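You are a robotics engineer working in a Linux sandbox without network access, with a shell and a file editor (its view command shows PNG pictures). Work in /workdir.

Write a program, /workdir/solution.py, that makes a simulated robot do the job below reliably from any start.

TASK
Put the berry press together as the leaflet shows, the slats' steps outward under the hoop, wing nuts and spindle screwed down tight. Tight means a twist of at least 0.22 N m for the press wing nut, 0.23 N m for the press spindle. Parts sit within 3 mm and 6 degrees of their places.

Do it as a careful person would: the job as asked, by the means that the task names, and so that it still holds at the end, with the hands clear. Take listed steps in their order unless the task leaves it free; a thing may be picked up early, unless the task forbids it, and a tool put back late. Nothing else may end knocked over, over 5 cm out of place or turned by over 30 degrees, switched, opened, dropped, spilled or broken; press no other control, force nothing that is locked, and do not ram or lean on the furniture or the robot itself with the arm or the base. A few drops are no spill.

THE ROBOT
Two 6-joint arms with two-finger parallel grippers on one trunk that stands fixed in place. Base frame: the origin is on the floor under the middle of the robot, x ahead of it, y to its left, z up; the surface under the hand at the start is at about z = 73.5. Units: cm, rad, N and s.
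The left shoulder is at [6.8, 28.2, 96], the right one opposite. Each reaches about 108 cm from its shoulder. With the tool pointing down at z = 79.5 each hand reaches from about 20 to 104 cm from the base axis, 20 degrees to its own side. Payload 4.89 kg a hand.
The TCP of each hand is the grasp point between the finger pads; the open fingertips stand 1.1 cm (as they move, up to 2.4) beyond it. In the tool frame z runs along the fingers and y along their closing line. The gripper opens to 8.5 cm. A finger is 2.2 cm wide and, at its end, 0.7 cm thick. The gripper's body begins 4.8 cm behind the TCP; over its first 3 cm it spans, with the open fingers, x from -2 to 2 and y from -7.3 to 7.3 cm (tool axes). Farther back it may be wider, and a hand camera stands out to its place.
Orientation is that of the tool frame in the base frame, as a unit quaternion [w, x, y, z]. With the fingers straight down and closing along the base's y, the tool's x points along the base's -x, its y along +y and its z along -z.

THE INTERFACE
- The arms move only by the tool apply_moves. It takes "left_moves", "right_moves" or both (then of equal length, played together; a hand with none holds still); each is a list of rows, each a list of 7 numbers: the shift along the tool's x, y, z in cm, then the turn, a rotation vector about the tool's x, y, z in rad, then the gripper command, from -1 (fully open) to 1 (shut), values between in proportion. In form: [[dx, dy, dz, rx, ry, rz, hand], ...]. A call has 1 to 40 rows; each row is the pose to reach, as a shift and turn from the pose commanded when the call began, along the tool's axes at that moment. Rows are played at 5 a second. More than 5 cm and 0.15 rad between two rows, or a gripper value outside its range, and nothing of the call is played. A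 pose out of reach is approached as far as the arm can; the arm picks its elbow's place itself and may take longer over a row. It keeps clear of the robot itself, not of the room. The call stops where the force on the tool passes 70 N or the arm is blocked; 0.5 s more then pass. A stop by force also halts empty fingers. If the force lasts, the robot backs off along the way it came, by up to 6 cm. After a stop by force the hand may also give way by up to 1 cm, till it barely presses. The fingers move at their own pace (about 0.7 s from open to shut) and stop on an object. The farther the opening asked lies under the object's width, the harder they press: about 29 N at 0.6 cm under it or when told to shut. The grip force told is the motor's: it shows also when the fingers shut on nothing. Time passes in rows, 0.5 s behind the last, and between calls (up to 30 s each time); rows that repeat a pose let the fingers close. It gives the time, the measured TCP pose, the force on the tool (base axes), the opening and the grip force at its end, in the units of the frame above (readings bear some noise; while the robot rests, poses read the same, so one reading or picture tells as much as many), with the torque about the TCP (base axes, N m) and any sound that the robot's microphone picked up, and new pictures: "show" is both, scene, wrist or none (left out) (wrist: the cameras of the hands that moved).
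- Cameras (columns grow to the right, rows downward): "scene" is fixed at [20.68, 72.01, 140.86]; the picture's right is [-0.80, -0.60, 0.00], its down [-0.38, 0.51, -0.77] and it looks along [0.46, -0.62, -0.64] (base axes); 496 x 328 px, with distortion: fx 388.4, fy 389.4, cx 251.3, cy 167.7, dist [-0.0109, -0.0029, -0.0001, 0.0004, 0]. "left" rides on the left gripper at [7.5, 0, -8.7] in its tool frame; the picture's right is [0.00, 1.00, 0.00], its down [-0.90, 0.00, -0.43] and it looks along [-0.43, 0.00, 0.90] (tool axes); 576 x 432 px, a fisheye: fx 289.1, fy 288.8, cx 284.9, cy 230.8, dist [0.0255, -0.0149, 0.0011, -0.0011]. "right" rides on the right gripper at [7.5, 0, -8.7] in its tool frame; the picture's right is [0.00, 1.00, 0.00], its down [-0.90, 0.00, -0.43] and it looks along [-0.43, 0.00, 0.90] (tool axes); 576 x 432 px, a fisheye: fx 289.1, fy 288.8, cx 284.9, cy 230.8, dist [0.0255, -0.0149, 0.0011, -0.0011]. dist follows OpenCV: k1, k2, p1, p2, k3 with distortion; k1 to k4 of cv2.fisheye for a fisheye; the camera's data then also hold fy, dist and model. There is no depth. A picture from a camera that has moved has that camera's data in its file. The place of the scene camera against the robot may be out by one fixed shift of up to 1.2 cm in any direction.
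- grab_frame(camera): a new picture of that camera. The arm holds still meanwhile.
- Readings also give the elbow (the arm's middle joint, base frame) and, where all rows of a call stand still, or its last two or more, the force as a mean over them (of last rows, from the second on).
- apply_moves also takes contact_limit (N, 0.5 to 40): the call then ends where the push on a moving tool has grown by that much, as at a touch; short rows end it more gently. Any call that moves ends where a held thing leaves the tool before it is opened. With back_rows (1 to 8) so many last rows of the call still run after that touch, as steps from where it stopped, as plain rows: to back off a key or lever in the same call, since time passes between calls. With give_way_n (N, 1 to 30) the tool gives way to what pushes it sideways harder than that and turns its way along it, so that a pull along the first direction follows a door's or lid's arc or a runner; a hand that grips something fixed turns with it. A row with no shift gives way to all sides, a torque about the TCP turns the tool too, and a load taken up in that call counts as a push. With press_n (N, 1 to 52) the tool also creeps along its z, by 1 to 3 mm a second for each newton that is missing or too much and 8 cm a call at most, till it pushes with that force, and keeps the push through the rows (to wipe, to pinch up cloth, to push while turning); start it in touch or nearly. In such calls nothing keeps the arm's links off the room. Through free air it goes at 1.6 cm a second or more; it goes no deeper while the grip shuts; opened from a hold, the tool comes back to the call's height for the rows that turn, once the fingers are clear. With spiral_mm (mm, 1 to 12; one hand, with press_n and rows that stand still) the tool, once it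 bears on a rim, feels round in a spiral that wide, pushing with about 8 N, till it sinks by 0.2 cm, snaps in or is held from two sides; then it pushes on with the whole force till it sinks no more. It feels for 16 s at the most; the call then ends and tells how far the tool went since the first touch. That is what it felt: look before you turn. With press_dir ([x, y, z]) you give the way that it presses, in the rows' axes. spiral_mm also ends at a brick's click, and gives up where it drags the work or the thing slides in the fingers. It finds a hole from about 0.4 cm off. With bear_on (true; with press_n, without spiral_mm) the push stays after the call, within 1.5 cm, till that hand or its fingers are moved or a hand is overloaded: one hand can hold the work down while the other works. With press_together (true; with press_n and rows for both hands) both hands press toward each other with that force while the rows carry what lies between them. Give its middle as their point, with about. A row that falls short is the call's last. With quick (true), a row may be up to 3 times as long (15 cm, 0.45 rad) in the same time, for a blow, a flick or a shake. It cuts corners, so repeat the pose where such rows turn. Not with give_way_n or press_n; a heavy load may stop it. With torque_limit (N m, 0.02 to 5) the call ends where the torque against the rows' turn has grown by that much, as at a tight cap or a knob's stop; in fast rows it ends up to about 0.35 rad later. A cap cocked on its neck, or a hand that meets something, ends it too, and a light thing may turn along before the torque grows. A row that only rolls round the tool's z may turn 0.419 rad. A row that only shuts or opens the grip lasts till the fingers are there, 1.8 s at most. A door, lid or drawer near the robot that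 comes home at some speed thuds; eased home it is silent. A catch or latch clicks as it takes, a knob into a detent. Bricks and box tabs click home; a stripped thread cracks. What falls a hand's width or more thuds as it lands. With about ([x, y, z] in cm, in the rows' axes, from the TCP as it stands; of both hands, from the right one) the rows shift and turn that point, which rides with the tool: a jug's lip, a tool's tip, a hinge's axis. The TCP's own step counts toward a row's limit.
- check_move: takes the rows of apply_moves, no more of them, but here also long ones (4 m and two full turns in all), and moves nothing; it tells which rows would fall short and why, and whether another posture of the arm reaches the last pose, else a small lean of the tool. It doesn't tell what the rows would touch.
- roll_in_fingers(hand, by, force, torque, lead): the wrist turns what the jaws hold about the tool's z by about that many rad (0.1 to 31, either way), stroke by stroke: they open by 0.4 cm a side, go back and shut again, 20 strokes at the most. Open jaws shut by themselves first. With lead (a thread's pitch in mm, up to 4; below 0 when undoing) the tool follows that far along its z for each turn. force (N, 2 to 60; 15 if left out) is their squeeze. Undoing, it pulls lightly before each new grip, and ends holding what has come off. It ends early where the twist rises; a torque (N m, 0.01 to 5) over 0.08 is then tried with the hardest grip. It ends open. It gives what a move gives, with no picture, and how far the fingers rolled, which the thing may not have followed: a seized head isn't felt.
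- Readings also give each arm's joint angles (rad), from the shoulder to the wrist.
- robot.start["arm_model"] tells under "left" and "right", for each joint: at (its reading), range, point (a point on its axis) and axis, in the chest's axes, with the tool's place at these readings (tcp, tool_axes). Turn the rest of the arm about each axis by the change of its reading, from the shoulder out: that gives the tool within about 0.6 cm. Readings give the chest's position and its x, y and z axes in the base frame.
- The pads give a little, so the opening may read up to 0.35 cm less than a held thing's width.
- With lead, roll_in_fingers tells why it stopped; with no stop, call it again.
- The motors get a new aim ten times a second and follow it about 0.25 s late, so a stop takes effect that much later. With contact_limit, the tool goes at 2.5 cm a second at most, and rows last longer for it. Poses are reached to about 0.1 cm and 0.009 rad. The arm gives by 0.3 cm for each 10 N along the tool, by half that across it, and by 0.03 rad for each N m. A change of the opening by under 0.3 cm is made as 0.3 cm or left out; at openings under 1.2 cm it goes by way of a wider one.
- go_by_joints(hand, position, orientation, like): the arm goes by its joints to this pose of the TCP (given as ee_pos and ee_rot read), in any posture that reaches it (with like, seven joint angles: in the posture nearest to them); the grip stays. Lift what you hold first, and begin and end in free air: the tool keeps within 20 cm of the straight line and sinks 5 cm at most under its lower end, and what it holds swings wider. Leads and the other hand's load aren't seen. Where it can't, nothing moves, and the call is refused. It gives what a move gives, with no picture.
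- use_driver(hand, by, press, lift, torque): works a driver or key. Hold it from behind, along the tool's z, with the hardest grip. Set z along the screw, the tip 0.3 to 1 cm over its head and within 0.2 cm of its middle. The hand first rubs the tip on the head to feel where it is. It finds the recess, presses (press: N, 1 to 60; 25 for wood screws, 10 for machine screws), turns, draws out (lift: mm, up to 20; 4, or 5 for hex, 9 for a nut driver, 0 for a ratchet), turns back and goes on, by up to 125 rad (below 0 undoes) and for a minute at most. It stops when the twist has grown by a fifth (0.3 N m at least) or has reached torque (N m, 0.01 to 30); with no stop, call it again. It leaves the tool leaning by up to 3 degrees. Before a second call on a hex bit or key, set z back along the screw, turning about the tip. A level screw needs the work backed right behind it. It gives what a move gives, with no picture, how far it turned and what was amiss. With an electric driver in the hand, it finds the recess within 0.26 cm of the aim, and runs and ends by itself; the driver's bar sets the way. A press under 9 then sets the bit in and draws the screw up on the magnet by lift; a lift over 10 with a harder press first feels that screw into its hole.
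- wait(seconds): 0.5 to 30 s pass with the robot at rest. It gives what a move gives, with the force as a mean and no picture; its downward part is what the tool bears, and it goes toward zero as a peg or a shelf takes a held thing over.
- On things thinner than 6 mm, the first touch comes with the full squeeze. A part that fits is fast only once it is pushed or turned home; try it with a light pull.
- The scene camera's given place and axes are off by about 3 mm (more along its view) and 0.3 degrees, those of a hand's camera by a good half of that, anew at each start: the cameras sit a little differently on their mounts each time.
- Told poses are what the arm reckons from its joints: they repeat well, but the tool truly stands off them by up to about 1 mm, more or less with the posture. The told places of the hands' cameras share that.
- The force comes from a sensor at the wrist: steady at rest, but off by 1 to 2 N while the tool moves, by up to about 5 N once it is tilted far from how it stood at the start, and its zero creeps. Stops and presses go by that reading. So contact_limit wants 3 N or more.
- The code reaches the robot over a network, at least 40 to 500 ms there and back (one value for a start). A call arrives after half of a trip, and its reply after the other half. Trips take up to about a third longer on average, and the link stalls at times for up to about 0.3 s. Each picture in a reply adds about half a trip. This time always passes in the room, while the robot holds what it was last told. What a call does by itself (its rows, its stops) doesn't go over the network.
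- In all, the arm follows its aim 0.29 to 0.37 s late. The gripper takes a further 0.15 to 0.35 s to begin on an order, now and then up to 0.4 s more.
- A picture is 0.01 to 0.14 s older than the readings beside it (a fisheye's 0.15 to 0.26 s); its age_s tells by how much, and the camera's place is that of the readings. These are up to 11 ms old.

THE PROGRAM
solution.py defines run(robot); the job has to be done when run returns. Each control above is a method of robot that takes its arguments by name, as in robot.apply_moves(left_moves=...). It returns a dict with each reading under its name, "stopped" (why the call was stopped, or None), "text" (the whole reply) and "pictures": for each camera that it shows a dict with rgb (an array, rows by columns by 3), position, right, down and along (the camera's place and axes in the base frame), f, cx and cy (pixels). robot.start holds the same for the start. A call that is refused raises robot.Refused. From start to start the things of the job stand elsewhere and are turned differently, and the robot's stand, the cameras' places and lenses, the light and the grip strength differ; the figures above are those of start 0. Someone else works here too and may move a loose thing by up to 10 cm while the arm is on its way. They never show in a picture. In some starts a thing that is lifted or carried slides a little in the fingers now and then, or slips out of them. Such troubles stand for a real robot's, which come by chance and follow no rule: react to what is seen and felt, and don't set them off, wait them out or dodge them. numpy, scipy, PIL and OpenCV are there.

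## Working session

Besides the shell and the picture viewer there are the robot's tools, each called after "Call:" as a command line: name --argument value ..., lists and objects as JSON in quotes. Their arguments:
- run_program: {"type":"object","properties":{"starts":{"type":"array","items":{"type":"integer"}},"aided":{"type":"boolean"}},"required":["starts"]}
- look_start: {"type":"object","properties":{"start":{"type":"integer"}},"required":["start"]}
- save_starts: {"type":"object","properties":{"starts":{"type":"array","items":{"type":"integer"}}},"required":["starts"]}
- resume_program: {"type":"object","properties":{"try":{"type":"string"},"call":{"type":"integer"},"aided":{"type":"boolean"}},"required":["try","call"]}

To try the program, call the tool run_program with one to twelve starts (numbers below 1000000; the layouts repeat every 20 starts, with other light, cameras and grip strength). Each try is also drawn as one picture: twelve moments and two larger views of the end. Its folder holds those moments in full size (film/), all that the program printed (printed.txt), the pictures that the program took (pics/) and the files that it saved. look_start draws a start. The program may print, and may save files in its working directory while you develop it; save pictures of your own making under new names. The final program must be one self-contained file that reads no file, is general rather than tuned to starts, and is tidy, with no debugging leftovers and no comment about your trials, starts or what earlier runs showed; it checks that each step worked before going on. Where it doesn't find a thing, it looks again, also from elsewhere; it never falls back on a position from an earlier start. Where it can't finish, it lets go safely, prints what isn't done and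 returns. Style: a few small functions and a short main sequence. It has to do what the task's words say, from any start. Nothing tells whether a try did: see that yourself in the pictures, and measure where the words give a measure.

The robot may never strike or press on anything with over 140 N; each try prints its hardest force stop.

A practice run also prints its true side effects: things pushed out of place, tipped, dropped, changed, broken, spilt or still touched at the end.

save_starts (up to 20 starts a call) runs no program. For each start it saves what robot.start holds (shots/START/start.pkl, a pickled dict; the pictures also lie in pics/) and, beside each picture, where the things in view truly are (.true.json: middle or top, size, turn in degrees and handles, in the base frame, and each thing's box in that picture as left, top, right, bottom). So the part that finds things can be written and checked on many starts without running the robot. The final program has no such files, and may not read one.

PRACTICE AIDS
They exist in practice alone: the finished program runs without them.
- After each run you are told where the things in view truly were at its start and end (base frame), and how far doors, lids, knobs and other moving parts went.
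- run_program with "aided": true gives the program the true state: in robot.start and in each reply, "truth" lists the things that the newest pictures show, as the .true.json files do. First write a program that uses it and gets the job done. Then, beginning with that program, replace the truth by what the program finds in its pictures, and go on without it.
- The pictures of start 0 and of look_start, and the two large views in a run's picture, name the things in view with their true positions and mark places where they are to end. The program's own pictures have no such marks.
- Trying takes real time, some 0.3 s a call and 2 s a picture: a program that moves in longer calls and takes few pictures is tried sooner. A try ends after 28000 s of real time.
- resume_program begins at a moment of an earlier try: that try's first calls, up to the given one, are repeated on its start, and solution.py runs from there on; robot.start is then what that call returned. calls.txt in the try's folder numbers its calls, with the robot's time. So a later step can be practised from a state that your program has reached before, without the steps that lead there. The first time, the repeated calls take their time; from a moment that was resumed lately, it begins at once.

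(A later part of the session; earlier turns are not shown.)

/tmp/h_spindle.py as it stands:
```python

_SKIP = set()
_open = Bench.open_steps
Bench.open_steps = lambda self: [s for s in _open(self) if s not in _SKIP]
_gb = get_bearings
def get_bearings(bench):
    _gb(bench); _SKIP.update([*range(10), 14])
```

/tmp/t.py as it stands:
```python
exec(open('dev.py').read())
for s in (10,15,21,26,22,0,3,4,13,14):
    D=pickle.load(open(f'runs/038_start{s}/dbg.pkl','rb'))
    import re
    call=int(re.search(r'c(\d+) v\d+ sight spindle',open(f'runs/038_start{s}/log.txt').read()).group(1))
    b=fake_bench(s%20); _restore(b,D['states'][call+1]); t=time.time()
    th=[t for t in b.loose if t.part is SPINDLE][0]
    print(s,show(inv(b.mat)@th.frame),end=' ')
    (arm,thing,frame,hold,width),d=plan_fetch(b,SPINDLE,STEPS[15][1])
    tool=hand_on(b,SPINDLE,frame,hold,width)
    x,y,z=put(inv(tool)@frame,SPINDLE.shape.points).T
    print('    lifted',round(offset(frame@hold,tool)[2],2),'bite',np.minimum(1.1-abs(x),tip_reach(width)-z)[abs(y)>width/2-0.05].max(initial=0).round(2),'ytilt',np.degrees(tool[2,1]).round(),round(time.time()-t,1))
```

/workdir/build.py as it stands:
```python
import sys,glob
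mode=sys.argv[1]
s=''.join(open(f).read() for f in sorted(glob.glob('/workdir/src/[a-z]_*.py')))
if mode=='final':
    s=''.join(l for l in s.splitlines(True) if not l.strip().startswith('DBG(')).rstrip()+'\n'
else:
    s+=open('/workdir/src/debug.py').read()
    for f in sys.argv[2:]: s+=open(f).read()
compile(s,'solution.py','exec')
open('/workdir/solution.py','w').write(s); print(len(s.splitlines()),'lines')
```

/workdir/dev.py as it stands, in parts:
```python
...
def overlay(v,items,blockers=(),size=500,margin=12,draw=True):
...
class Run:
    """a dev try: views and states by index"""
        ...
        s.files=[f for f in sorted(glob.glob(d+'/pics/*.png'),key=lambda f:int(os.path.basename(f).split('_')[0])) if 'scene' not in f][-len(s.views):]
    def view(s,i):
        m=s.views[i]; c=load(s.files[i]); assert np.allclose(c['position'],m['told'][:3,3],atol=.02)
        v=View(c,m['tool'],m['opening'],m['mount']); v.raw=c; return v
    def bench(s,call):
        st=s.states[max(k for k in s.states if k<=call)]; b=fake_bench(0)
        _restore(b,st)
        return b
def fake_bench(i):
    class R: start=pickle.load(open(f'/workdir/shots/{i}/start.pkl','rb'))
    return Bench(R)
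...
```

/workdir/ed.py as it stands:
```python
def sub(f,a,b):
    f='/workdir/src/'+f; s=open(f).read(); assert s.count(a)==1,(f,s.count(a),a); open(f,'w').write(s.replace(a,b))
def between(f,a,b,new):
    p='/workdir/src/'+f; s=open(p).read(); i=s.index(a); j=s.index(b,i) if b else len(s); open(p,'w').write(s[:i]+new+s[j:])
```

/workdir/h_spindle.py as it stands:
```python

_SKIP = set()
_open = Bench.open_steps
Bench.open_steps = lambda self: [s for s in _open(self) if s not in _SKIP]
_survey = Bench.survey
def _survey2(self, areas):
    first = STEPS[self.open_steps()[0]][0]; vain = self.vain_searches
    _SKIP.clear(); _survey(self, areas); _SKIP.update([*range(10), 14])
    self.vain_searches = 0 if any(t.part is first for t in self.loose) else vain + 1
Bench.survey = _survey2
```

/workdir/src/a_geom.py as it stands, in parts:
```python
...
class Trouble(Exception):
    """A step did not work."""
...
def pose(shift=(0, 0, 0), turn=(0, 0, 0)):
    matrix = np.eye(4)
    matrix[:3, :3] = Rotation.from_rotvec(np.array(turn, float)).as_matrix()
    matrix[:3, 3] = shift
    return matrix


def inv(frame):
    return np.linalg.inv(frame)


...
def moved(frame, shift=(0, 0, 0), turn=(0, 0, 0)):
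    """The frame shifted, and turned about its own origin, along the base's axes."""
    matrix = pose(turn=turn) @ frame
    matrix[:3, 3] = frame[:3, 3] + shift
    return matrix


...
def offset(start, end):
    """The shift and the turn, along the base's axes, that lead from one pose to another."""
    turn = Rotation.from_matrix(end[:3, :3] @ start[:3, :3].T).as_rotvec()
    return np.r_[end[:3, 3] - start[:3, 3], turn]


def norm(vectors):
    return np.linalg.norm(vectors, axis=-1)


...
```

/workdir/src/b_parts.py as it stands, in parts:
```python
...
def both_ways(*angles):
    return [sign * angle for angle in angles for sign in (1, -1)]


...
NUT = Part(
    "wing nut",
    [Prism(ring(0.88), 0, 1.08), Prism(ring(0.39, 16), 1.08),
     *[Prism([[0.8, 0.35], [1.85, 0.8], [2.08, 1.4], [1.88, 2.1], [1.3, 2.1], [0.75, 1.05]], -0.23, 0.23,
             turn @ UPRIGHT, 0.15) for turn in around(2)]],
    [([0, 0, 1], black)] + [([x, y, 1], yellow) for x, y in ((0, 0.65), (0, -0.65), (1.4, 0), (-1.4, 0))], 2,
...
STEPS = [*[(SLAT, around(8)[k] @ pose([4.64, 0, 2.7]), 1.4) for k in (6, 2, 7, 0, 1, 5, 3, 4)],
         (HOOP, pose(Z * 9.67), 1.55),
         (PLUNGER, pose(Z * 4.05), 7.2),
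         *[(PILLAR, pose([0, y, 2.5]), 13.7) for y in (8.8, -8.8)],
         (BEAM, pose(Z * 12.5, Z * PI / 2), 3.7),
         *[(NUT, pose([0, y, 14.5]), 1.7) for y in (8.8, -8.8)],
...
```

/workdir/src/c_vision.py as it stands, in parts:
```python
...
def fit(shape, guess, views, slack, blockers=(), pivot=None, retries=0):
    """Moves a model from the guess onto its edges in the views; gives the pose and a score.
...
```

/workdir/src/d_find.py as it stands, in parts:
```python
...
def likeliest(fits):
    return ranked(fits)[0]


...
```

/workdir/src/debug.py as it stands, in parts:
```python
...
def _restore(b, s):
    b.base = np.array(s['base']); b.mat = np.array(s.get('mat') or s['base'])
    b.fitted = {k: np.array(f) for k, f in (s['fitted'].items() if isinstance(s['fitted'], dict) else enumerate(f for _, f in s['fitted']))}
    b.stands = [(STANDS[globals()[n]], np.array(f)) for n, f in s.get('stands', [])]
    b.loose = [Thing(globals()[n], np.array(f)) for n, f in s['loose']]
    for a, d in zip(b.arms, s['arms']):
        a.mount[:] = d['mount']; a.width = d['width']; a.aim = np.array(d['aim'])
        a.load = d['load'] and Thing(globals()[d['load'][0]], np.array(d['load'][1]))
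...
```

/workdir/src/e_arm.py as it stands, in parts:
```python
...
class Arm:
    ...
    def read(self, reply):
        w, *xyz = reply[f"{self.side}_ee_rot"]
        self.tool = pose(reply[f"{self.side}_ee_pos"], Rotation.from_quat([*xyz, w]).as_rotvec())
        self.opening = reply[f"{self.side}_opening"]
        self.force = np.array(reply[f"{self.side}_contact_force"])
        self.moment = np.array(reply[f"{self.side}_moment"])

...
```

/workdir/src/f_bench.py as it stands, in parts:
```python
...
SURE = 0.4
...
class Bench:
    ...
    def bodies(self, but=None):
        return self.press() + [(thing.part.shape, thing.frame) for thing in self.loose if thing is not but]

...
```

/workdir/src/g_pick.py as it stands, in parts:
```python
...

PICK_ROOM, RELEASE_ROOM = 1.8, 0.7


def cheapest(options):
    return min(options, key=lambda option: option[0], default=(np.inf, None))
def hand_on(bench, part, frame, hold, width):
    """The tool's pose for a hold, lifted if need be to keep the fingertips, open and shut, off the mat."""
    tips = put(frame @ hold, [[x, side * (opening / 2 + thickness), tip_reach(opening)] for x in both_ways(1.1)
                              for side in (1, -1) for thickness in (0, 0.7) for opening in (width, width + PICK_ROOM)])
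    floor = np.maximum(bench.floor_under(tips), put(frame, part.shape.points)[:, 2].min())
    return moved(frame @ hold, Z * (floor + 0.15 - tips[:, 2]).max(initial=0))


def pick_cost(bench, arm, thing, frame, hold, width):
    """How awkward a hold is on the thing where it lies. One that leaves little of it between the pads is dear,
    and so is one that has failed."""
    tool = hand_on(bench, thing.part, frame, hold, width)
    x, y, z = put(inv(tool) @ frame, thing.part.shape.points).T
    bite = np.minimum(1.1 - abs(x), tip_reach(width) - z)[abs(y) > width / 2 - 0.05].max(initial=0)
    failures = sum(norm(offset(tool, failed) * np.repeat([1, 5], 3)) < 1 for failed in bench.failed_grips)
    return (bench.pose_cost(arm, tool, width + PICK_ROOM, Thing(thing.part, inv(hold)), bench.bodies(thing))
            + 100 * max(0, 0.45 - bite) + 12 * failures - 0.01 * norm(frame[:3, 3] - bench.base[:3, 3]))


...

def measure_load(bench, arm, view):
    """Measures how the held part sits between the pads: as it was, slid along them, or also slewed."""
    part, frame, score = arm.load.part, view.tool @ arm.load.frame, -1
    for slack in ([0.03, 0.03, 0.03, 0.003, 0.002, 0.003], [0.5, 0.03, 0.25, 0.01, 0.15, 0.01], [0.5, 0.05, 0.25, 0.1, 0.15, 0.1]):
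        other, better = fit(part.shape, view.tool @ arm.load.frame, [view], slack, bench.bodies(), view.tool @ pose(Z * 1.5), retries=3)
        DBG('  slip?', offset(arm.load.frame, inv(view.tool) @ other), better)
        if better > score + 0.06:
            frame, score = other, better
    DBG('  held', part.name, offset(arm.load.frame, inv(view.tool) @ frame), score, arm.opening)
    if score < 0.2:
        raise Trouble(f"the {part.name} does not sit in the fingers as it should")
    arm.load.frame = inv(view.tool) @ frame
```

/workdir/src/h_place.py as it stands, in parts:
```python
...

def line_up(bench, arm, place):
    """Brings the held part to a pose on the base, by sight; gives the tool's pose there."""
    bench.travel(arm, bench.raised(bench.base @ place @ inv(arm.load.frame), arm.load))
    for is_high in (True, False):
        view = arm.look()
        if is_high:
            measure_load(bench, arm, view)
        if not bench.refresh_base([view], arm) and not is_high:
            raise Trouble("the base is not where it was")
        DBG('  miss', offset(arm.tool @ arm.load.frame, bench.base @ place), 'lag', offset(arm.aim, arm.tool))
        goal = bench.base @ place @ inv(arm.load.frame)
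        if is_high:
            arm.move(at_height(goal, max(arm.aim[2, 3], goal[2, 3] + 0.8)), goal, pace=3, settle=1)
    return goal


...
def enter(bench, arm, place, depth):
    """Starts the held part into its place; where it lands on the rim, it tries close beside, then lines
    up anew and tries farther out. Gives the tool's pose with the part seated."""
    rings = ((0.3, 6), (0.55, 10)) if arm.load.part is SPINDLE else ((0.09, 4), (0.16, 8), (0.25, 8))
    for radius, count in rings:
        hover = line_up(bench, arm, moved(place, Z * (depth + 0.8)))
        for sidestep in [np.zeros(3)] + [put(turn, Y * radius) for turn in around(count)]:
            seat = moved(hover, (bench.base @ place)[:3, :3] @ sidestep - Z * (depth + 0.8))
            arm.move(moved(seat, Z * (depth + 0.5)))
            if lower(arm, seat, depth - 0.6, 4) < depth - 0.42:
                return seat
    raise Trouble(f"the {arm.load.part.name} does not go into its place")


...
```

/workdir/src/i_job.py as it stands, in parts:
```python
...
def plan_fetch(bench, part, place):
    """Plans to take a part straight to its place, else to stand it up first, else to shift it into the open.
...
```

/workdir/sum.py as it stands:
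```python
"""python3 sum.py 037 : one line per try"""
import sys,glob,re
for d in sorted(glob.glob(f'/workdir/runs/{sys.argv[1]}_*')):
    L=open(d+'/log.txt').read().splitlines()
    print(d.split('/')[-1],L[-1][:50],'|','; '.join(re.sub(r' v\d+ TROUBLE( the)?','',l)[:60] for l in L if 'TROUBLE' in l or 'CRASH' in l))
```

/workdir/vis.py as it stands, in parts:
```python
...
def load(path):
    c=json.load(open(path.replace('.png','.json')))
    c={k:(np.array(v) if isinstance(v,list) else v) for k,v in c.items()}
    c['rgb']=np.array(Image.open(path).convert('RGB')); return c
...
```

```bash
cd /workdir && python3 - <<'EOF'
exec(open('/workdir/ed.py').read())
sub('g_pick.py','''    return moved(frame @ hold, Z * (floor + 0.15 - tips[:, 2]).max(initial=0))
''','''    closing = (frame @ hold)[:3, 1]
    up = Z - closing[2] * closing
    return moved(frame @ hold, up / max(up[2], 0.1) * (floor + 0.15 - tips[:, 2]).max(initial=0))
''')
sub('g_pick.py','''            + 100 * max(0, 0.45 - bite) + 12 * failures - 0.01 * norm(frame[:3, 3] - bench.base[:3, 3]))''',
'''            + 100 * max(0, 0.4 - bite) + 3 * max(0, 0.8 - bite) + 12 * failures
            - 0.01 * norm(frame[:3, 3] - bench.base[:3, 3]))''')
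EOF
python3 - < /tmp/t.py | paste - - | sed 's/PLAN spindle//; s/ rot //g' | cut -c1-190
cat > /tmp/t2.py <<'EOF'
exec(open('dev.py').read())
for s in (10,15,21,0):
    D=pickle.load(open(f'runs/038_start{s}/dbg.pkl','rb'))
    b=fake_bench(s%20); _restore(b,D['states'][41])
    for step in (0,8,9,10,12,13):
        (arm,thing,frame,hold,width),d=plan_fetch(b,*STEPS[step][:2])
EOF
python3 - < /tmp/t2.py | cut -c1-100
```

```text
10 [  2.53 -48.83  -0.37][-51.5   9.  -80.9]  16.681917723102913 False right [ 0.   -1.56  5.82][-90.   51.6 180. ] 2.5	    lifted 0.39 bite 0.55 ytilt 9.0 1.6
15 [  4.27 -38.68   2.18][-39.4  18.6 101.6]  18.307899437764743 False right [ 0.39 -1.51  5.82][-75.7  51.6 180. ] 2.5	    lifted 0.11 bite 0.73 ytilt -5.0 1.3
21 [ -7.22 -37.79   2.04][ 27.3 -18.1  98. ]  18.649914564565663 False right [ 0.   -1.56  5.82][-90.   51.6 180. ] 2.5	    lifted 0.54 bite 0.4 ytilt 18.0 0.8
26 [  6.49 -43.2    2.24][-90.8   7.9  99. ]  18.089695824409763 False right [0.   1.7  5.41][ -90.   -65.9 -180. ] 2.5	    lifted 0.05 bite 0.85 ytilt 8.0 1.6
22 [-12.05 -44.41   2.  ][140.5  -0.   98.3]  17.354138019230934 False right [0.39 1.51 5.82][ 75.7  51.6 180. ] 2.5	    lifted 0.47 bite 0.47 ytilt -14.0 3.7
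0 [-11.33 -42.41   1.96][-17.    1.6 -96. ]  16.0152501601524 False right [ 0.   -1.56  5.82][-90.   51.6 180. ] 2.5	    lifted 0.0 bite 0.79 ytilt 2.0 4.2
3 [ -2.15 -49.36   0.81][ 21.6  -2.7 -89.5]  16.057710198520372 False left [ 0.   -1.56  5.82][ 90.  -51.6 180. ] 2.5	    lifted 0.25 bite 0.59 ytilt 3.0 2.8
4 [ -9.91 -46.76   0.05][106.1 -13.3  85.8]  16.22890067402114 False right [0.   1.56 5.82][ 90.   51.6 180. ] 2.5	    lifted 0.42 bite 0.5 ytilt 13.0 1.8
13 [ -0.27 -49.43   0.9 ][178.2  -3.   89.9]  16.254466417561428 False right [0.   1.56 5.82][ -90.   -51.6 -180. ] 2.5	    lifted 0.32 bite 0.55 ytilt -3.0 1.8
14 [-21.08 -35.3    1.88][-166.8   -0.7  -96.7]  16.093089407966946 False right [ 0.   -1.56  5.82][-90.   51.6 180. ] 2.5	    lifted 0.0 bite 0.79 ytilt -1.0 2.0
PLAN slat 0.40679817157107206 True left [-0.1  0.   8.4] rot [  0.   0. 180.] 2.8
PLAN hoop -0.297036542346904 True left [ 6.9 -0.   2.6] rot [180.   0. 180.] 1.2
PLAN plunger -0.19079476158085262 True right [0.   0.   6.52] rot [  0.   0. 180.] 2.1
PLAN pillar 1.862757765209727 True right [0.45 0.   9.65] rot [  0.   17.2 180. ] 2.15
PLAN beam -0.29258442187776834 True right [0.   0.   2.55] rot [  0.   0. 180.] 3.4
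PLAN wing nut 0.06461760059391651 True left [0.   0.   2.78] rot [  0.   0. 180.] 1.8
PLAN slat 0.4148208879058277 True left [-0.1  0.   8.4] rot [  0.   0. 180.] 2.8
PLAN hoop -0.1742836901916848 True left [ 6.9 -0.   2.6] rot [180.   0. 180.] 1.2
PLAN plunger -0.20261118267550832 True left [0.   0.   6.52] rot [  0.   0. 180.] 2.1
PLAN pillar 0.5379898907413395 True right [0.   0.   9.72] rot [  0.   0. 180.] 2.15
PLAN beam -0.23748986505351405 True left [0.   0.   2.55] rot [  0.   0. 180.] 3.4
PLAN wing nut -0.01117381370410852 True left [0.   0.   2.78] rot [  0.   0. 180.] 1.8
PLAN slat 0.40941237080462 True left [-0.1  0.   8.4] rot [  0.   0. 180.] 2.8
PLAN hoop -0.1786197674825393 True left [ 6.9 -0.   2.6] rot [180.   0. 180.] 1.2
PLAN plunger -0.18239989421521738 True right [0.   0.   6.52] rot [  0.   0. 180.] 2.1
PLAN pillar 0.6420114183985415 True right [0.   0.   9.72] rot [  0.   0. 180.] 2.15
PLAN beam -0.1974980710925592 True right [0.   0.   2.55] rot [  0.   0. 180.] 3.4
PLAN wing nut -0.001979982794802857 True left [0.   0.   2.78] rot [  0.   0. 180.] 1.8
PLAN slat 0.41005779280713184 True left [-0.1  0.   8.4] rot [  0.   0. 180.] 2.8
PLAN hoop 0.28092637623314193 True left [ 6.9 -0.   2.6] rot [180.   0. 180.] 1.2
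PLAN plunger -0.21985037645701966 True right [0.   0.   6.52] rot [  0.   0. 180.] 2.1
PLAN pillar 0.6353858927977416 True right [0.   0.   9.72] rot [  0.   0. 180.] 2.15
PLAN beam 2.018108192840023 True left [0.   0.   2.55] rot [  0.   0. 180.] 3.4
PLAN wing nut -0.03278175399466893 True right [0.   0.   2.78] rot [  0.   0. 180.] 1.8
```

```bash
cd /workdir && cat vis.py | head -14; cat > keep.py <<'EOF'
"""python3 keep.py 039 : compact JPEG copies of a run's hand-camera pictures, for offline fitting"""
import sys,glob,os,pickle,cv2
from vis import load
os.makedirs('/workdir/keep',exist_ok=True)
for d in glob.glob(f'/workdir/runs/{sys.argv[1]}_*'):
    out=[]
    for f in sorted(glob.glob(d+'/pics/*.png'),key=lambda f:int(os.path.basename(f).split('_')[0])):
        if 'scene' in f: continue
        c=load(f); c['rgb']=cv2.imencode('.jpg',c['rgb'][...,::-1],[cv2.IMWRITE_JPEG_QUALITY,94,cv2.IMWRITE_JPEG_SAMPLING_FACTOR,cv2.IMWRITE_JPEG_SAMPLING_FACTOR_444])[1]; out.append(c)
    pickle.dump(out,open('/workdir/keep/'+os.path.basename(d)+'.pkl','wb'))
EOF
python3 - <<'EOF'
s=open('/workdir/dev.py').read()
s=s.replace("""    def view(s,i):
        m=s.views[i]; c=load(s.files[i]);""","""        s.kept=None if s.files else pickle.load(open('/workdir/keep/'+os.path.basename(d)+'.pkl','rb'))[-len(s.views):]
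    def view(s,i):
        m=s.views[i]; c=load(s.files[i]) if s.files else {**s.kept[i],'rgb':cv2.imdecode(s.kept[i]['rgb'],1)[...,::-1].copy()};""")
open('/workdir/dev.py','w').write(s)
EOF
python3 build.py dev h_spindle.py
```

```text
import numpy as np, cv2, json
from PIL import Image
def load(path):
    c=json.load(open(path.replace('.png','.json')))
    c={k:(np.array(v) if isinstance(v,list) else v) for k,v in c.items()}
    c['rgb']=np.array(Image.open(path).convert('RGB')); return c
def axes(c): return np.array([c['right'],c['down'],c['along']])
def proj(c,P):
    q=(np.asarray(P,float)-c['position'])@axes(c).T
    k=c['dist']
    if c['model']=='fisheye':
        r=np.hypot(q[...,0],q[...,1])+1e-12; t=np.arctan2(r,q[...,2]); s=t*(1+k[0]*t**2+k[1]*t**4+k[2]*t**6+k[3]*t**8)/r
    else:
        r2=(q[...,0]**2+q[...,1]**2)/q[...,2]**2; s=(1+k[0]*r2+k[1]*r2**2)/q[...,2]
1429 lines
```

Call:
run_program --starts '[10,15,21,13,5,8,17,19]' --aided true

```text
start 10: the program ran to its end; ended at 744 s after 283 calls; force stops 0; side effects: none; picture: runs/039_start10/film.png
truly, at the start (base frame, cm): berry press base middle [71.7, 5.9, 82.5], turned -89.0 degrees; basket slat middle [72.2, 45.4, 78.6], turned -179.0 degrees; basket slat middle [72.3, 38.6, 78.6], turned -179.0 degrees; basket slat middle [72.4, 31.8, 78.6], turned -179.0 degrees; basket slat middle [72.5, 25.0, 78.6], turned -179.0 degrees; basket slat middle [79.7, 45.5, 78.6], turned -179.0 degrees; basket slat middle [79.8, 38.7, 78.6], turned -179.0 degrees; basket slat middle [79.9, 32.0, 78.6], turned -179.0 degrees; basket slat middle [80.0, 25.2, 78.6], turned -179.0 degrees; basket hoop middle [61.0, 35.0, 75.9], turned 99.0 degrees; pressing plunger middle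 [77.3, -13.2, 77.5], turned 54.0 degrees; press pillar middle [80.4, -25.9, 79.4], turned -89.0 degrees; press pillar middle [80.5, -32.9, 79.4], turned -89.0 degrees; press beam middle [57.1, -33.1, 76.2], turned 116.0 degrees; press wing nut middle [71.0, -26.8, 75.4], turned -66.0 degrees; press wing nut middle [62.4, -10.8, 75.4], turned -165.0 degrees
truly, at the end (base frame, cm): berry press base middle [71.7, 6.0, 82.5], turned -89.0 degrees; basket slat middle [72.2, 45.4, 78.6], turned -179.0 degrees; basket slat middle [72.3, 38.6, 78.6], turned -179.0 degrees; basket slat middle [72.4, 31.8, 78.6], turned -179.0 degrees; basket slat middle [72.5, 25.0, 78.6], turned -179.0 degrees; basket slat middle [79.7, 45.5, 78.6], turned -179.0 degrees; basket slat middle [79.8, 38.8, 78.6], turned -179.0 degrees; basket slat middle [79.9, 32.0, 78.6], turned -179.0 degrees; basket slat middle [80.0, 25.2, 78.6], turned -179.0 degrees; basket hoop middle [61.1, 35.0, 75.9], turned 99.0 degrees; pressing plunger middle [77.3, -13.2, 77.5], turned 54.0 degrees; press pillar middle [73.0, -2.8, 82.0], turned -82.0 degrees; press pillar middle [72.7, 14.9, 82.0], turned -58.0 degrees; press beam middle [72.8, 5.9, 88.4], turned -89.0 degrees; press wing nut middle [71.0, -26.8, 75.4], turned -66.0 degrees; press wing nut middle [72.7, 14.8, 90.0], turned -47.0 degrees
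The press is put together.

start 15: the program ran to its end; ended at 756 s after 290 calls; force stops 0; side effects: none; picture: runs/039_start15/film.png
truly, at the start (base frame, cm): berry press base middle [57.6, 4.4, 82.5], turned -90.0 degrees; basket slat middle [58.8, 43.9, 78.6], turned 180.0 degrees; basket slat middle [58.8, 37.1, 78.6], turned 180.0 degrees; basket slat middle [58.8, 30.3, 78.6], turned 180.0 degrees; basket slat middle [58.7, 23.5, 78.6], turned 180.0 degrees; basket slat middle [66.3, 43.9, 78.6], turned 180.0 degrees; basket slat middle [66.3, 37.1, 78.6], turned 180.0 degrees; basket slat middle [66.3, 30.3, 78.6], turned 180.0 degrees; basket slat middle [66.2, 23.5, 78.6], turned 180.0 degrees; basket hoop middle [48.4, 33.1, 75.9], turned 165.0 degrees; pressing plunger middle [65.6, -15.3, 77.5], turned -173.0 degrees; press pillar middle [65.5, -27.6, 79.4], turned -90.0 degrees; press pillar middle [65.5, -34.6, 79.4], turned -90.0 degrees; press beam middle [42.5, -24.5, 76.6], turned -90.0 degrees; press wing nut middle [48.7, -22.3, 75.4], turned 75.0 degrees; press wing nut middle [60.1, -28.3, 75.4], turned 118.0 degrees
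truly, at the end (base frame, cm): berry press base middle [57.5, 4.5, 82.5], turned -90.0 degrees; basket slat middle [58.8, 43.9, 78.6], turned 180.0 degrees; basket slat middle [58.8, 37.1, 78.6], turned 180.0 degrees; basket slat middle [58.8, 30.3, 78.6], turned 180.0 degrees; basket slat middle [58.7, 23.5, 78.6], turned 180.0 degrees; basket slat middle [66.3, 43.9, 78.6], turned 180.0 degrees; basket slat middle [66.3, 37.1, 78.6], turned 180.0 degrees; basket slat middle [66.3, 30.3, 78.6], turned 180.0 degrees; basket slat middle [66.2, 23.5, 78.6], turned 180.0 degrees; basket hoop middle [48.6, 33.1, 75.8], turned 164.0 degrees; pressing plunger middle [65.6, -15.3, 77.5], turned -173.0 degrees; press pillar middle [58.5, -4.3, 82.0], turned -51.0 degrees; press pillar middle [58.6, 13.3, 82.0], turned -53.0 degrees; press beam middle [58.5, 4.4, 88.4], turned -90.0 degrees; press wing nut middle [48.6, -22.3, 75.4], turned 75.0 degrees; press wing nut middle [58.6, 13.3, 90.0], turned 1.0 degrees
The press is put together.

start 21: the program ran to its end; ended at 742 s after 299 calls; force stops 0; side effects: none; picture: runs/039_start21/film.png
truly, at the start (base frame, cm): berry press base middle [66.4, 6.5, 82.5], turned -90.0 degrees; basket slat middle [67.5, 46.0, 78.6], turned 180.0 degrees; basket slat middle [67.5, 39.2, 78.6], turned 180.0 degrees; basket slat middle [67.5, 32.4, 78.6], turned 180.0 degrees; basket slat middle [67.5, 25.6, 78.6], turned 180.0 degrees; basket slat middle [75.0, 46.0, 78.6], turned 180.0 degrees; basket slat middle [75.0, 39.2, 78.6], turned 180.0 degrees; basket slat middle [75.0, 32.4, 78.6], turned 180.0 degrees; basket slat middle [75.0, 25.6, 78.6], turned 180.0 degrees; basket hoop middle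 [58.6, 35.7, 75.6], turned -14.0 degrees; pressing plunger middle [75.5, -11.5, 77.5], turned -16.0 degrees; press pillar middle [74.5, -25.5, 79.4], turned -90.0 degrees; press pillar middle [74.5, -32.5, 79.4], turned -90.0 degrees; press beam middle [49.1, -19.9, 76.5], turned 72.0 degrees; press wing nut middle [66.4, -12.8, 75.4], turned 32.0 degrees; press wing nut middle [56.8, -17.5, 75.4], turned 95.0 degrees
truly, at the end (base frame, cm): berry press base middle [66.5, 6.6, 82.5], turned -90.0 degrees; basket slat middle [67.5, 46.0, 78.6], turned 180.0 degrees; basket slat middle [67.5, 39.2, 78.6], turned 180.0 degrees; basket slat middle [67.5, 32.4, 78.6], turned 180.0 degrees; basket slat middle [67.5, 25.6, 78.6], turned 180.0 degrees; basket slat middle [75.0, 46.0, 78.6], turned 180.0 degrees; basket slat middle [75.0, 39.2, 78.6], turned 180.0 degrees; basket slat middle [75.0, 32.4, 78.6], turned 180.0 degrees; basket slat middle [75.0, 25.6, 78.6], turned 180.0 degrees; basket hoop middle [58.6, 35.7, 75.6], turned -14.0 degrees; pressing plunger middle [75.5, -11.5, 77.5], turned -16.0 degrees; press pillar middle [67.6, -2.3, 82.0], turned -36.0 degrees; press pillar middle [67.5, 15.4, 82.0], turned -52.0 degrees; press beam middle [67.6, 6.5, 88.4], turned 90.0 degrees; press wing nut middle [66.4, -12.8, 75.4], turned 32.0 degrees; press wing nut middle [67.5, 15.4, 90.0], turned -50.0 degrees
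The press is put together.

start 13: the program ran to its end; ended at 623 s after 286 calls; force stops 0; side effects: none; picture: runs/039_start13/film.png
truly, at the start (base frame, cm): berry press base middle [66.4, -8.5, 82.5], turned -90.0 degrees; basket slat middle [67.5, 31.0, 78.6], turned 180.0 degrees; basket slat middle [67.5, 24.2, 78.6], turned 180.0 degrees; basket slat middle [67.5, 17.4, 78.6], turned 180.0 degrees; basket slat middle [67.5, 10.6, 78.6], turned 180.0 degrees; basket slat middle [75.0, 31.0, 78.6], turned 180.0 degrees; basket slat middle [75.0, 24.2, 78.6], turned 180.0 degrees; basket slat middle [75.0, 17.4, 78.6], turned 180.0 degrees; basket slat middle [75.0, 10.6, 78.6], turned 180.0 degrees; basket hoop middle [55.0, 14.3, 75.6], turned -52.0 degrees; pressing plunger middle [48.1, -14.3, 77.5], turned -33.0 degrees; press pillar middle [74.5, -40.5, 79.4], turned -90.0 degrees; press pillar middle [74.5, -47.5, 79.4], turned -90.0 degrees; press beam middle [54.3, -48.1, 76.2], turned -91.0 degrees; press wing nut middle [63.9, -26.8, 75.4], turned -136.0 degrees; press wing nut middle [64.4, -38.9, 75.4], turned -24.0 degrees
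truly, at the end (base frame, cm): berry press base middle [66.4, -8.5, 82.5], turned -90.0 degrees; basket slat middle [67.5, 31.0, 78.6], turned 180.0 degrees; basket slat middle [67.5, 24.2, 78.6], turned 180.0 degrees; basket slat middle [67.5, 17.4, 78.6], turned 180.0 degrees; basket slat middle [67.5, 10.6, 78.6], turned 180.0 degrees; basket slat middle [75.0, 31.0, 78.6], turned 180.0 degrees; basket slat middle [75.0, 24.2, 78.6], turned 180.0 degrees; basket slat middle [75.0, 17.4, 78.6], turned 180.0 degrees; basket slat middle [75.0, 10.6, 78.6], turned 180.0 degrees; basket hoop middle [55.0, 14.3, 75.6], turned -52.0 degrees; pressing plunger middle [48.1, -14.3, 77.5], turned -33.0 degrees; press pillar middle [67.5, -17.3, 82.0], turned -87.0 degrees; press pillar middle [67.6, 0.3, 82.0], turned -45.0 degrees; press beam middle [67.5, -8.5, 88.4], turned 90.0 degrees; press wing nut middle [63.9, -26.8, 75.4], turned -136.0 degrees; press wing nut middle [67.5, 0.3, 90.0], turned 164.0 degrees
The press is put together.

start 5: the program ran to its end; ended at 644 s after 287 calls; force stops 0; side effects: none; picture: runs/039_start5/film.png
truly, at the start (base frame, cm): berry press base middle [71.3, 5.3, 82.5], turned -90.0 degrees; basket slat middle [72.6, 44.8, 78.6], turned 180.0 degrees; basket slat middle [72.6, 38.0, 78.6], turned 180.0 degrees; basket slat middle [72.5, 31.2, 78.6], turned 180.0 degrees; basket slat middle [72.5, 24.4, 78.6], turned 180.0 degrees; basket slat middle [80.1, 44.8, 78.6], turned 180.0 degrees; basket slat middle [80.1, 38.0, 78.6], turned 180.0 degrees; basket slat middle [80.0, 31.2, 78.6], turned 180.0 degrees; basket slat middle [80.0, 24.4, 78.6], turned 180.0 degrees; basket hoop middle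 [62.5, 39.6, 75.5], turned 170.0 degrees; pressing plunger middle [78.3, -13.9, 77.5], turned -84.0 degrees; press pillar middle [79.3, -26.7, 79.4], turned -90.0 degrees; press pillar middle [79.3, -33.7, 79.4], turned -90.0 degrees; press beam middle [54.3, -24.6, 76.6], turned 109.0 degrees; press wing nut middle [74.1, -22.7, 75.4], turned 138.0 degrees; press wing nut middle [67.4, -11.1, 75.4], turned -59.0 degrees
truly, at the end (base frame, cm): berry press base middle [71.4, 5.3, 82.5], turned -91.0 degrees; basket slat middle [72.6, 44.8, 78.6], turned 180.0 degrees; basket slat middle [72.6, 38.0, 78.6], turned 180.0 degrees; basket slat middle [72.5, 31.2, 78.6], turned 180.0 degrees; basket slat middle [72.5, 24.4, 78.6], turned 180.0 degrees; basket slat middle [80.1, 44.8, 78.6], turned 180.0 degrees; basket slat middle [80.1, 38.0, 78.6], turned 180.0 degrees; basket slat middle [80.0, 31.2, 78.6], turned 180.0 degrees; basket slat middle [80.0, 24.4, 78.6], turned 180.0 degrees; basket hoop middle [62.5, 39.6, 75.5], turned 170.0 degrees; pressing plunger middle [78.3, -13.9, 77.5], turned -84.0 degrees; press pillar middle [72.4, -3.5, 82.0], turned -60.0 degrees; press pillar middle [72.6, 14.1, 82.0], turned -64.0 degrees; press beam middle [72.6, 5.4, 88.4], turned 89.0 degrees; press wing nut middle [72.6, 14.1, 90.0], turned -9.0 degrees; press wing nut middle [67.4, -11.1, 75.4], turned -59.0 degrees
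The press is put together.

start 8: the program ran to its end; ended at 668 s after 290 calls; force stops 0; side effects: none; picture: runs/039_start8/film.png
truly, at the start (base frame, cm): berry press base middle [76.4, 1.5, 82.5], turned -90.0 degrees; basket slat middle [77.5, 41.0, 78.6], turned 180.0 degrees; basket slat middle [77.5, 34.2, 78.6], turned 180.0 degrees; basket slat middle [77.5, 27.4, 78.6], turned 180.0 degrees; basket slat middle [77.5, 20.6, 78.6], turned 180.0 degrees; basket slat middle [85.0, 41.0, 78.6], turned 180.0 degrees; basket slat middle [85.0, 34.2, 78.6], turned 180.0 degrees; basket slat middle [85.0, 27.4, 78.6], turned 180.0 degrees; basket slat middle [85.0, 20.6, 78.6], turned 180.0 degrees; basket hoop middle [65.7, 32.8, 75.9], turned 149.0 degrees; pressing plunger middle [83.0, -21.0, 77.5], turned -90.0 degrees; press pillar middle [84.5, -30.5, 79.4], turned -90.0 degrees; press pillar middle [84.5, -37.5, 79.4], turned -90.0 degrees; press beam middle [61.4, -31.2, 76.6], turned -69.0 degrees; press wing nut middle [72.1, -34.5, 75.4], turned -102.0 degrees; press wing nut middle [80.0, -35.1, 75.4], turned 82.0 degrees
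truly, at the end (base frame, cm): berry press base middle [76.4, 1.5, 82.5], turned -90.0 degrees; basket slat middle [77.5, 41.0, 78.6], turned 180.0 degrees; basket slat middle [77.5, 34.2, 78.6], turned 180.0 degrees; basket slat middle [77.5, 27.4, 78.6], turned 180.0 degrees; basket slat middle [77.5, 20.6, 78.6], turned 180.0 degrees; basket slat middle [85.0, 41.0, 78.6], turned 180.0 degrees; basket slat middle [85.0, 34.2, 78.6], turned 180.0 degrees; basket slat middle [85.0, 27.4, 78.6], turned 180.0 degrees; basket slat middle [85.0, 20.6, 78.6], turned 180.0 degrees; basket hoop middle [65.7, 32.8, 75.9], turned 149.0 degrees; pressing plunger middle [83.0, -21.0, 77.5], turned -90.0 degrees; press pillar middle [77.5, -7.2, 82.0], turned -53.0 degrees; press pillar middle [77.5, 10.3, 82.0], turned -61.0 degrees; press beam middle [77.6, 1.6, 88.4], turned 90.0 degrees; press wing nut middle [72.1, -34.5, 75.4], turned -102.0 degrees; press wing nut middle [77.5, 10.3, 90.0], turned 169.0 degrees
The press is put together.

start 17: the program ran to its end; ended at 904 s after 326 calls; force stops 0; side effects: none; picture: runs/039_start17/film.png
truly, at the start (base frame, cm): berry press base middle [61.4, -3.5, 82.5], turned -90.0 degrees; basket slat middle [62.5, 36.0, 78.6], turned 180.0 degrees; basket slat middle [62.5, 29.2, 78.6], turned 180.0 degrees; basket slat middle [62.5, 22.4, 78.6], turned 180.0 degrees; basket slat middle [62.5, 15.6, 78.6], turned 180.0 degrees; basket slat middle [70.0, 36.0, 78.6], turned 180.0 degrees; basket slat middle [70.0, 29.2, 78.6], turned 180.0 degrees; basket slat middle [70.0, 22.4, 78.6], turned 180.0 degrees; basket slat middle [70.0, 15.6, 78.6], turned 180.0 degrees; basket hoop middle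 [50.5, 28.2, 75.9], turned 27.0 degrees; pressing plunger middle [68.0, -26.0, 77.5], turned -90.0 degrees; press pillar middle [69.5, -35.5, 79.4], turned -90.0 degrees; press pillar middle [69.5, -42.5, 79.4], turned -90.0 degrees; press beam middle [46.5, -32.5, 76.6], turned -90.0 degrees; press wing nut middle [51.8, -19.6, 75.4], turned 172.0 degrees; press wing nut middle [53.3, -24.4, 75.4], turned -108.0 degrees
truly, at the end (base frame, cm): berry press base middle [61.3, -3.5, 82.5], turned -90.0 degrees; basket slat middle [62.5, 36.0, 78.6], turned 180.0 degrees; basket slat middle [62.5, 29.2, 78.6], turned 180.0 degrees; basket slat middle [62.5, 22.4, 78.6], turned 180.0 degrees; basket slat middle [62.5, 15.6, 78.6], turned 180.0 degrees; basket slat middle [70.0, 36.0, 78.6], turned 180.0 degrees; basket slat middle [70.0, 29.2, 78.6], turned 180.0 degrees; basket slat middle [70.0, 22.4, 78.6], turned 180.0 degrees; basket slat middle [70.0, 15.6, 78.6], turned 180.0 degrees; basket hoop middle [50.5, 28.2, 75.9], turned 27.0 degrees; pressing plunger middle [68.0, -26.0, 77.5], turned -90.0 degrees; press pillar middle [62.4, -12.2, 82.0], turned -57.0 degrees; press pillar middle [62.4, 5.3, 82.0], turned -35.0 degrees; press beam middle [62.4, -3.4, 88.4], turned -90.0 degrees; press wing nut middle [51.8, -19.6, 75.4], turned 172.0 degrees; press wing nut middle [62.4, 5.3, 90.0], turned 120.0 degrees
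Trouble: the wing nut slipped out of the fingers
The press is put together.

start 19: the program ran to its end; ended at 721 s after 290 calls; force stops 0; side effects: none; picture: runs/039_start19/film.png
truly, at the start (base frame, cm): berry press base middle [71.2, -9.8, 82.5], turned -92.0 degrees; basket slat middle [73.6, 29.7, 78.6], turned 178.0 degrees; basket slat middle [73.4, 22.9, 78.6], turned 178.0 degrees; basket slat middle [73.2, 16.1, 78.6], turned 178.0 degrees; basket slat middle [72.9, 9.3, 78.6], turned 178.0 degrees; basket slat middle [81.1, 29.4, 78.6], turned 178.0 degrees; basket slat middle [80.9, 22.6, 78.6], turned 178.0 degrees; basket slat middle [80.7, 15.8, 78.6], turned 178.0 degrees; basket slat middle [80.4, 9.0, 78.6], turned 178.0 degrees; basket hoop middle [61.0, 12.2, 75.6], turned 111.0 degrees; pressing plunger middle [53.4, -16.7, 77.5], turned -145.0 degrees; press pillar middle [78.2, -42.0, 79.4], turned -92.0 degrees; press pillar middle [78.0, -49.0, 79.4], turned -92.0 degrees; press beam middle [56.6, -42.1, 76.6], turned -84.0 degrees; press wing nut middle [74.4, -27.0, 75.4], turned 86.0 degrees; press wing nut middle [69.0, -36.8, 75.4], turned -130.0 degrees
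truly, at the end (base frame, cm): berry press base middle [70.8, -9.7, 82.5], turned -94.0 degrees; basket slat middle [73.6, 29.7, 78.6], turned 178.0 degrees; basket slat middle [73.4, 22.9, 78.6], turned 178.0 degrees; basket slat middle [73.2, 16.1, 78.6], turned 178.0 degrees; basket slat middle [72.9, 9.3, 78.6], turned 178.0 degrees; basket slat middle [81.1, 29.4, 78.6], turned 178.0 degrees; basket slat middle [80.9, 22.6, 78.6], turned 178.0 degrees; basket slat middle [80.7, 15.8, 78.6], turned 178.0 degrees; basket slat middle [80.4, 9.0, 78.6], turned 178.0 degrees; basket hoop middle [61.0, 12.2, 75.6], turned 111.0 degrees; pressing plunger middle [53.4, -16.7, 77.5], turned -145.0 degrees; press pillar middle [71.4, -18.5, 82.0], turned -94.0 degrees; press pillar middle [72.5, -1.0, 82.0], turned -55.0 degrees; press beam middle [71.9, -9.9, 88.4], turned 87.0 degrees; press wing nut middle [74.4, -27.0, 75.4], turned 86.0 degrees; press wing nut middle [72.5, -1.0, 90.0], turned -14.0 degrees
The press is put together.
```

```bash
cd /workdir; python3 keep.py 039; du -sh keep; python3 sum.py 039 | cut -c1-400
```

```text
43M	keep
039_start10 c283 v54 END real 1558.94 cpu 141.59 | 
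039_start13 c286 v54 END real 1405.72 cpu 137.25 | 
039_start15 c290 v54 END real 1562.53 cpu 127.40 | 
039_start17 c326 v66 END real 1777.32 cpu 241.30 | c111 wing nut slipped out of the fingers
039_start19 c290 v54 END real 1598.57 cpu 132.77 | 
039_start21 c299 v56 END real 1587.41 cpu 140.65 | 
039_start5 c287 v54 END real 1425.46 cpu 130.02 | 
039_start8 c290 v54 END real 1475.66 cpu 142.26 | 
```

```bash
cd /workdir; for s in 10 15 21 13 5 8 17 19; do a=$(grep "set down spindle" runs/039_start$s/log.txt | head -1 | cut -d' ' -f1 | tr -d c); b=$(grep "PLAN spindle.*True" runs/039_start$s/log.txt | head -1| cut -d' ' -f1 | tr -d c); echo "== $s entry calls $((b-a))"; grep "held spindle" runs/039_start$s/log.txt | sed 's/held spindle//' ; done; grep -h "held" runs/039*/log.txt | grep -v spindle | python3 -c "
import sys,re
for l in sys.stdin:
    v=[float(x) for x in re.findall(r'-?\d+\.\d*',l)]
    if max(abs(x) for x in v[3:6])>1.5 or max(abs(x) for x in v[:3])>0.15: print(l.strip())"
```

```text
== 10 entry calls 10
c205 v46  [0. -0.01 0.]d[0. 0. 0.] 0.52 2.52
c208 v47  [0. 0. 0.]d[-0. 0. 0.] 0.58 2.52
== 15 entry calls 10
c211 v46  [-0. -0.01 -0.]d[0. -0. -0.] 0.52 2.56
c214 v47  [0.1 -0.01 -0.16]d[0.1 3.8 -0.1] 0.64 2.56
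== 21 entry calls 10
c219 v48  [0.03 -0.04 0.04]d[0.2 0.6 -0.2] 0.56 2.60
c222 v49  [0.11 0.02 -0.09]d[-0.2 2. 0.2] 0.57 2.60
== 13 entry calls 10
c205 v46  [-0. 0. -0.]d[-0. 0. 0.] 0.50 2.59
c208 v47  [-0.13 -0. 0.17]d[-0. -0.2 0.] 0.63 2.59
== 5 entry calls 10
c207 v46  [0.15 0.01 -0.2]d[-0. 3.7 -0.] 0.51 2.59
c210 v47  [-0.01 -0.01 -0.01]d[0. -0. -0.] 0.53 2.59
== 8 entry calls 10
c207 v46  [-0.14 0.02 0.11]d[-0.1 -1.2 0.1] 0.54 2.60
c210 v47  [-0. -0. -0.]d[-0. -0. 0.] 0.54 2.60
== 17 entry calls 11
c240 v58  [-0.21 -0.01 0.16]d[0. -2.3 0.] 0.60 2.55
c243 v59  [0.15 -0.08 -0.12]d[0.7 2. -0.6] 0.59 2.55
== 19 entry calls 10
c205 v46  [-0.08 -0.02 0.12]d[-0.7 0.3 -1.2] 0.59 2.60
c208 v47  [0.07 0.07 -0.03]d[-0.8 0.6 0.3] 0.64 2.60Traceback (most recent call last):
  File "<string>", line 5, in <module>
    if max(abs(x) for x in v[3:6])>1.5 or max(abs(x) for x in v[:3])>0.15: print(l.strip())
       ~~~^^^^^^^^^^^^^^^^^^^^^^^^
ValueError: max() iterable argument is empty
```

```bash
cd /workdir && grep -h " held [a-z]" runs/039*/log.txt | grep -v "spindle\|TEXT" | python3 -c "
import sys,re
for l in sys.stdin:
    v=[float(x) for x in re.findall(r'-?\d+\.\d*',l)]
    if max(abs(x) for x in v[3:6])>1.5 or max(abs(x) for x in v[:3])>0.15: print(l.strip())"; grep "held wing" runs/039*/log.txt | awk '{print $1,$2,$(NF-1)}' | sed 's/runs.039_//; s/.log.txt//' | paste - - - -; cat > /tmp/t.py <<'EOF'
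exec(open('dev.py').read())
from PIL import Image
import re
ims=[]
for s in (10,15,17,19):
    R=Run(f'runs/039_start{s}')
    m=re.findall(r'c(\d+) v(\d+) held wing',open(f'runs/039_start{s}/log.txt').read())
    c,i=map(int,m[-1]); b=R.bench(c); arm=[a for a in b.arms if a.load][0]; v=R.view(i)
    ims.append(overlay(v,[(NUT.shape,v.tool@arm.load.frame)],size=330,margin=45))
Image.fromarray(np.hstack(ims)).save('/tmp/a.png')
EOF
python3 - < /tmp/t.py
```

```text
c70 v28 held pillar [0.32 -0.03 -0.02]d[0.1 4.8 -0.] 0.52 2.20
c122 v40 held wing nut [-0.06 0.01 -0.]d[1.7 -0.2 -4.8] 0.58 1.80
c69 v27 held pillar [0.24 -0.05 0.05]d[0.3 0.2 0.] 0.64 2.16
start10:c112 v39 0.70	start10:c114 v40 0.60	start13:c108 v39 0.71	start13:c111 v40 0.63
start15:c114 v39 0.72	start15:c117 v40 0.53	start17:c110 v39 0.70	start17:c146 v51 0.66
start17:c148 v52 0.53	start19:c120 v39 0.63	start19:c122 v40 0.58	start21:c113 v39 0.74
start21:c115 v40 0.61	start21:c129 v42 0.56	start5:c112 v39 0.69	start5:c114 v40 0.55
start8:c107 v39 0.64	start8:c109 v40 0.56		
```

View /tmp/a.png

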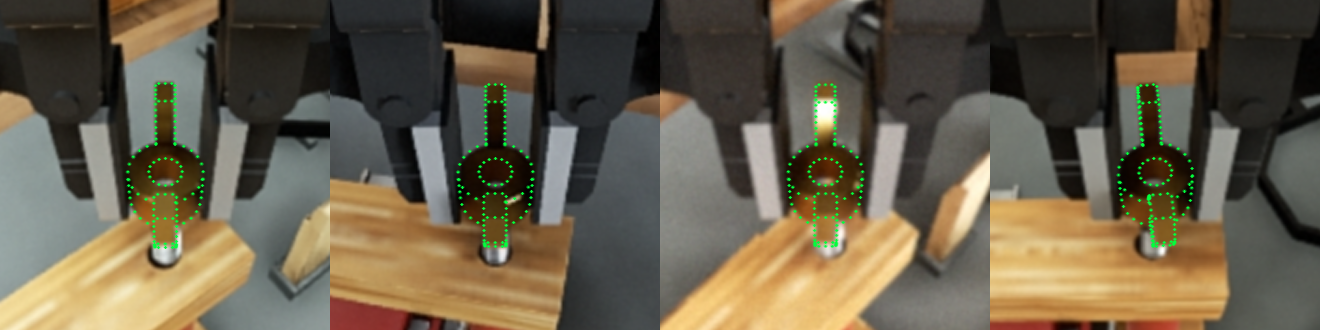

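```bash
cd /workdir && python3 - <<'EOF'
exec(open('/workdir/ed.py').read())
between('g_pick.py','def measure_load(',None,'''def measure_load(bench, arm, view, least=0.2):
    """Measures how the held part sits between the pads: as it was, slid along them, slid far, or slewed."""
    part, frame, score = arm.load.part, None, -1
    for slack, shifts in ((STILL, [0 * X]), (SLID, [0 * X]), (SLID, [*both_ways(0.9 * X), 0.9 * Z]), (SLEWED, [0 * X])):
        other, better = likeliest(fit(part.shape, view.tool @ pose(shift) @ arm.load.frame, [view], slack, bench.bodies(),
                                      view.tool @ pose(Z * 1.5), retries=3) for shift in shifts)
        if better > score + 0.06:
            frame, score = other, better
    DBG('  held', part.name, offset(arm.load.frame, inv(view.tool) @ frame), score, arm.opening)
    if score < least:
        raise Trouble(f"the {part.name} does not sit in the fingers as it should")
    arm.load.frame = inv(view.tool) @ frame


''')
sub('g_pick.py','''PICK_ROOM, RELEASE_ROOM = 1.8, 0.7
''','''PICK_ROOM, RELEASE_ROOM = 1.8, 0.7
STILL = [0.03, 0.03, 0.03, 0.003, 0.002, 0.003]
SLID, SLEWED = [0.5, 0.03, 0.25, 0.01, 0.15, 0.01], [0.5, 0.05, 0.25, 0.1, 0.15, 0.1]
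''')
sub('h_place.py','def line_up(bench, arm, place):','def line_up(bench, arm, place, least=0.2):')
sub('h_place.py','            measure_load(bench, arm, view)','            measure_load(bench, arm, view, least)')
sub('h_place.py','''    for radius, count in rings:
        hover = line_up(bench, arm, moved(place, Z * (depth + 0.8)))''','''    for attempt, (radius, count) in enumerate(rings):
        hover = line_up(bench, arm, moved(place, Z * (depth + 0.8)), SURE if attempt else 0.2)''')
EOF
cat > /tmp/t.py <<'EOF'
exec(open('dev.py').read())
import re
def DBG(*a): global SC; SC=a[3]
for s in (10,15,19,5):
    R=Run(f'runs/039_start{s}'); L=open(f'runs/039_start{s}/log.txt').read()
    for name in ('wing','pillar'):
        c,i=map(int,re.findall(r'c(\d+) v(\d+) held '+name,L)[-1]); v=R.view(i); out=[]; t=time.time()
        for sh,rot in (([0,0,0],0),([1,0,0],0),([-1,0,0],0),([0.6,0,0],0.2),([-0.6,0,-0.3],-0.2),([0,0,-0.9],0)):
            b=R.bench(c); arm=[a for a in b.arms if a.load][0]; true=arm.load.frame
            arm.load.frame=pose(Z*1.5)@pose(sh,Y*rot)@pose(-Z*1.5)@true
            measure_load(b,arm,v,0); e=offset(true,arm.load.frame); out.append(f"{e[0]:.2f},{e[2]:.2f}|{SC:.2f}")
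        print(s,name,*out,round((time.time()-t)/6,1))
EOF
python3 - < /tmp/t.py
```

```text
10 wing -0.01,-0.00|0.63 0.10,-0.13|0.62 -0.09,0.09|0.64 0.00,-0.01|0.63 -0.02,-0.02|0.63 -0.02,-0.00|0.63 1.5
10 pillar -0.00,0.00|0.77 0.02,-0.12|0.77 -0.05,0.12|0.77 -0.02,0.05|0.77 -0.01,-0.01|0.76 -0.02,0.03|0.77 1.3
15 wing 0.01,0.00|0.55 0.22,-0.19|0.57 -0.05,0.12|0.55 0.09,-0.02|0.57 0.04,-0.03|0.55 0.72,-0.73|0.57 1.4
15 pillar -0.01,-0.00|0.63 -0.01,-0.10|0.63 -0.07,0.11|0.64 -0.05,0.05|0.65 -0.05,0.01|0.65 -0.05,0.04|0.65 1.3
19 wing 0.00,0.00|0.58 0.12,-0.14|0.57 -0.10,0.11|0.58 0.03,-0.00|0.56 -0.02,-0.03|0.59 0.64,-0.73|0.56 1.8
19 pillar -0.34,1.08|0.72 -0.33,1.02|0.71 0.01,0.10|0.50 -0.34,1.12|0.73 -0.32,0.98|0.68 -0.24,-0.84|0.49 1.4
5 wing 0.00,0.00|0.56 0.21,-0.20|0.62 -0.06,0.13|0.55 0.08,-0.03|0.56 0.04,-0.06|0.56 0.62,-0.67|0.52 1.6
5 pillar -0.00,0.00|0.67 -0.03,-0.06|0.69 -0.06,0.11|0.70 -0.03,0.04|0.70 -0.05,-0.01|0.70 -0.04,0.02|0.70 1.4
```

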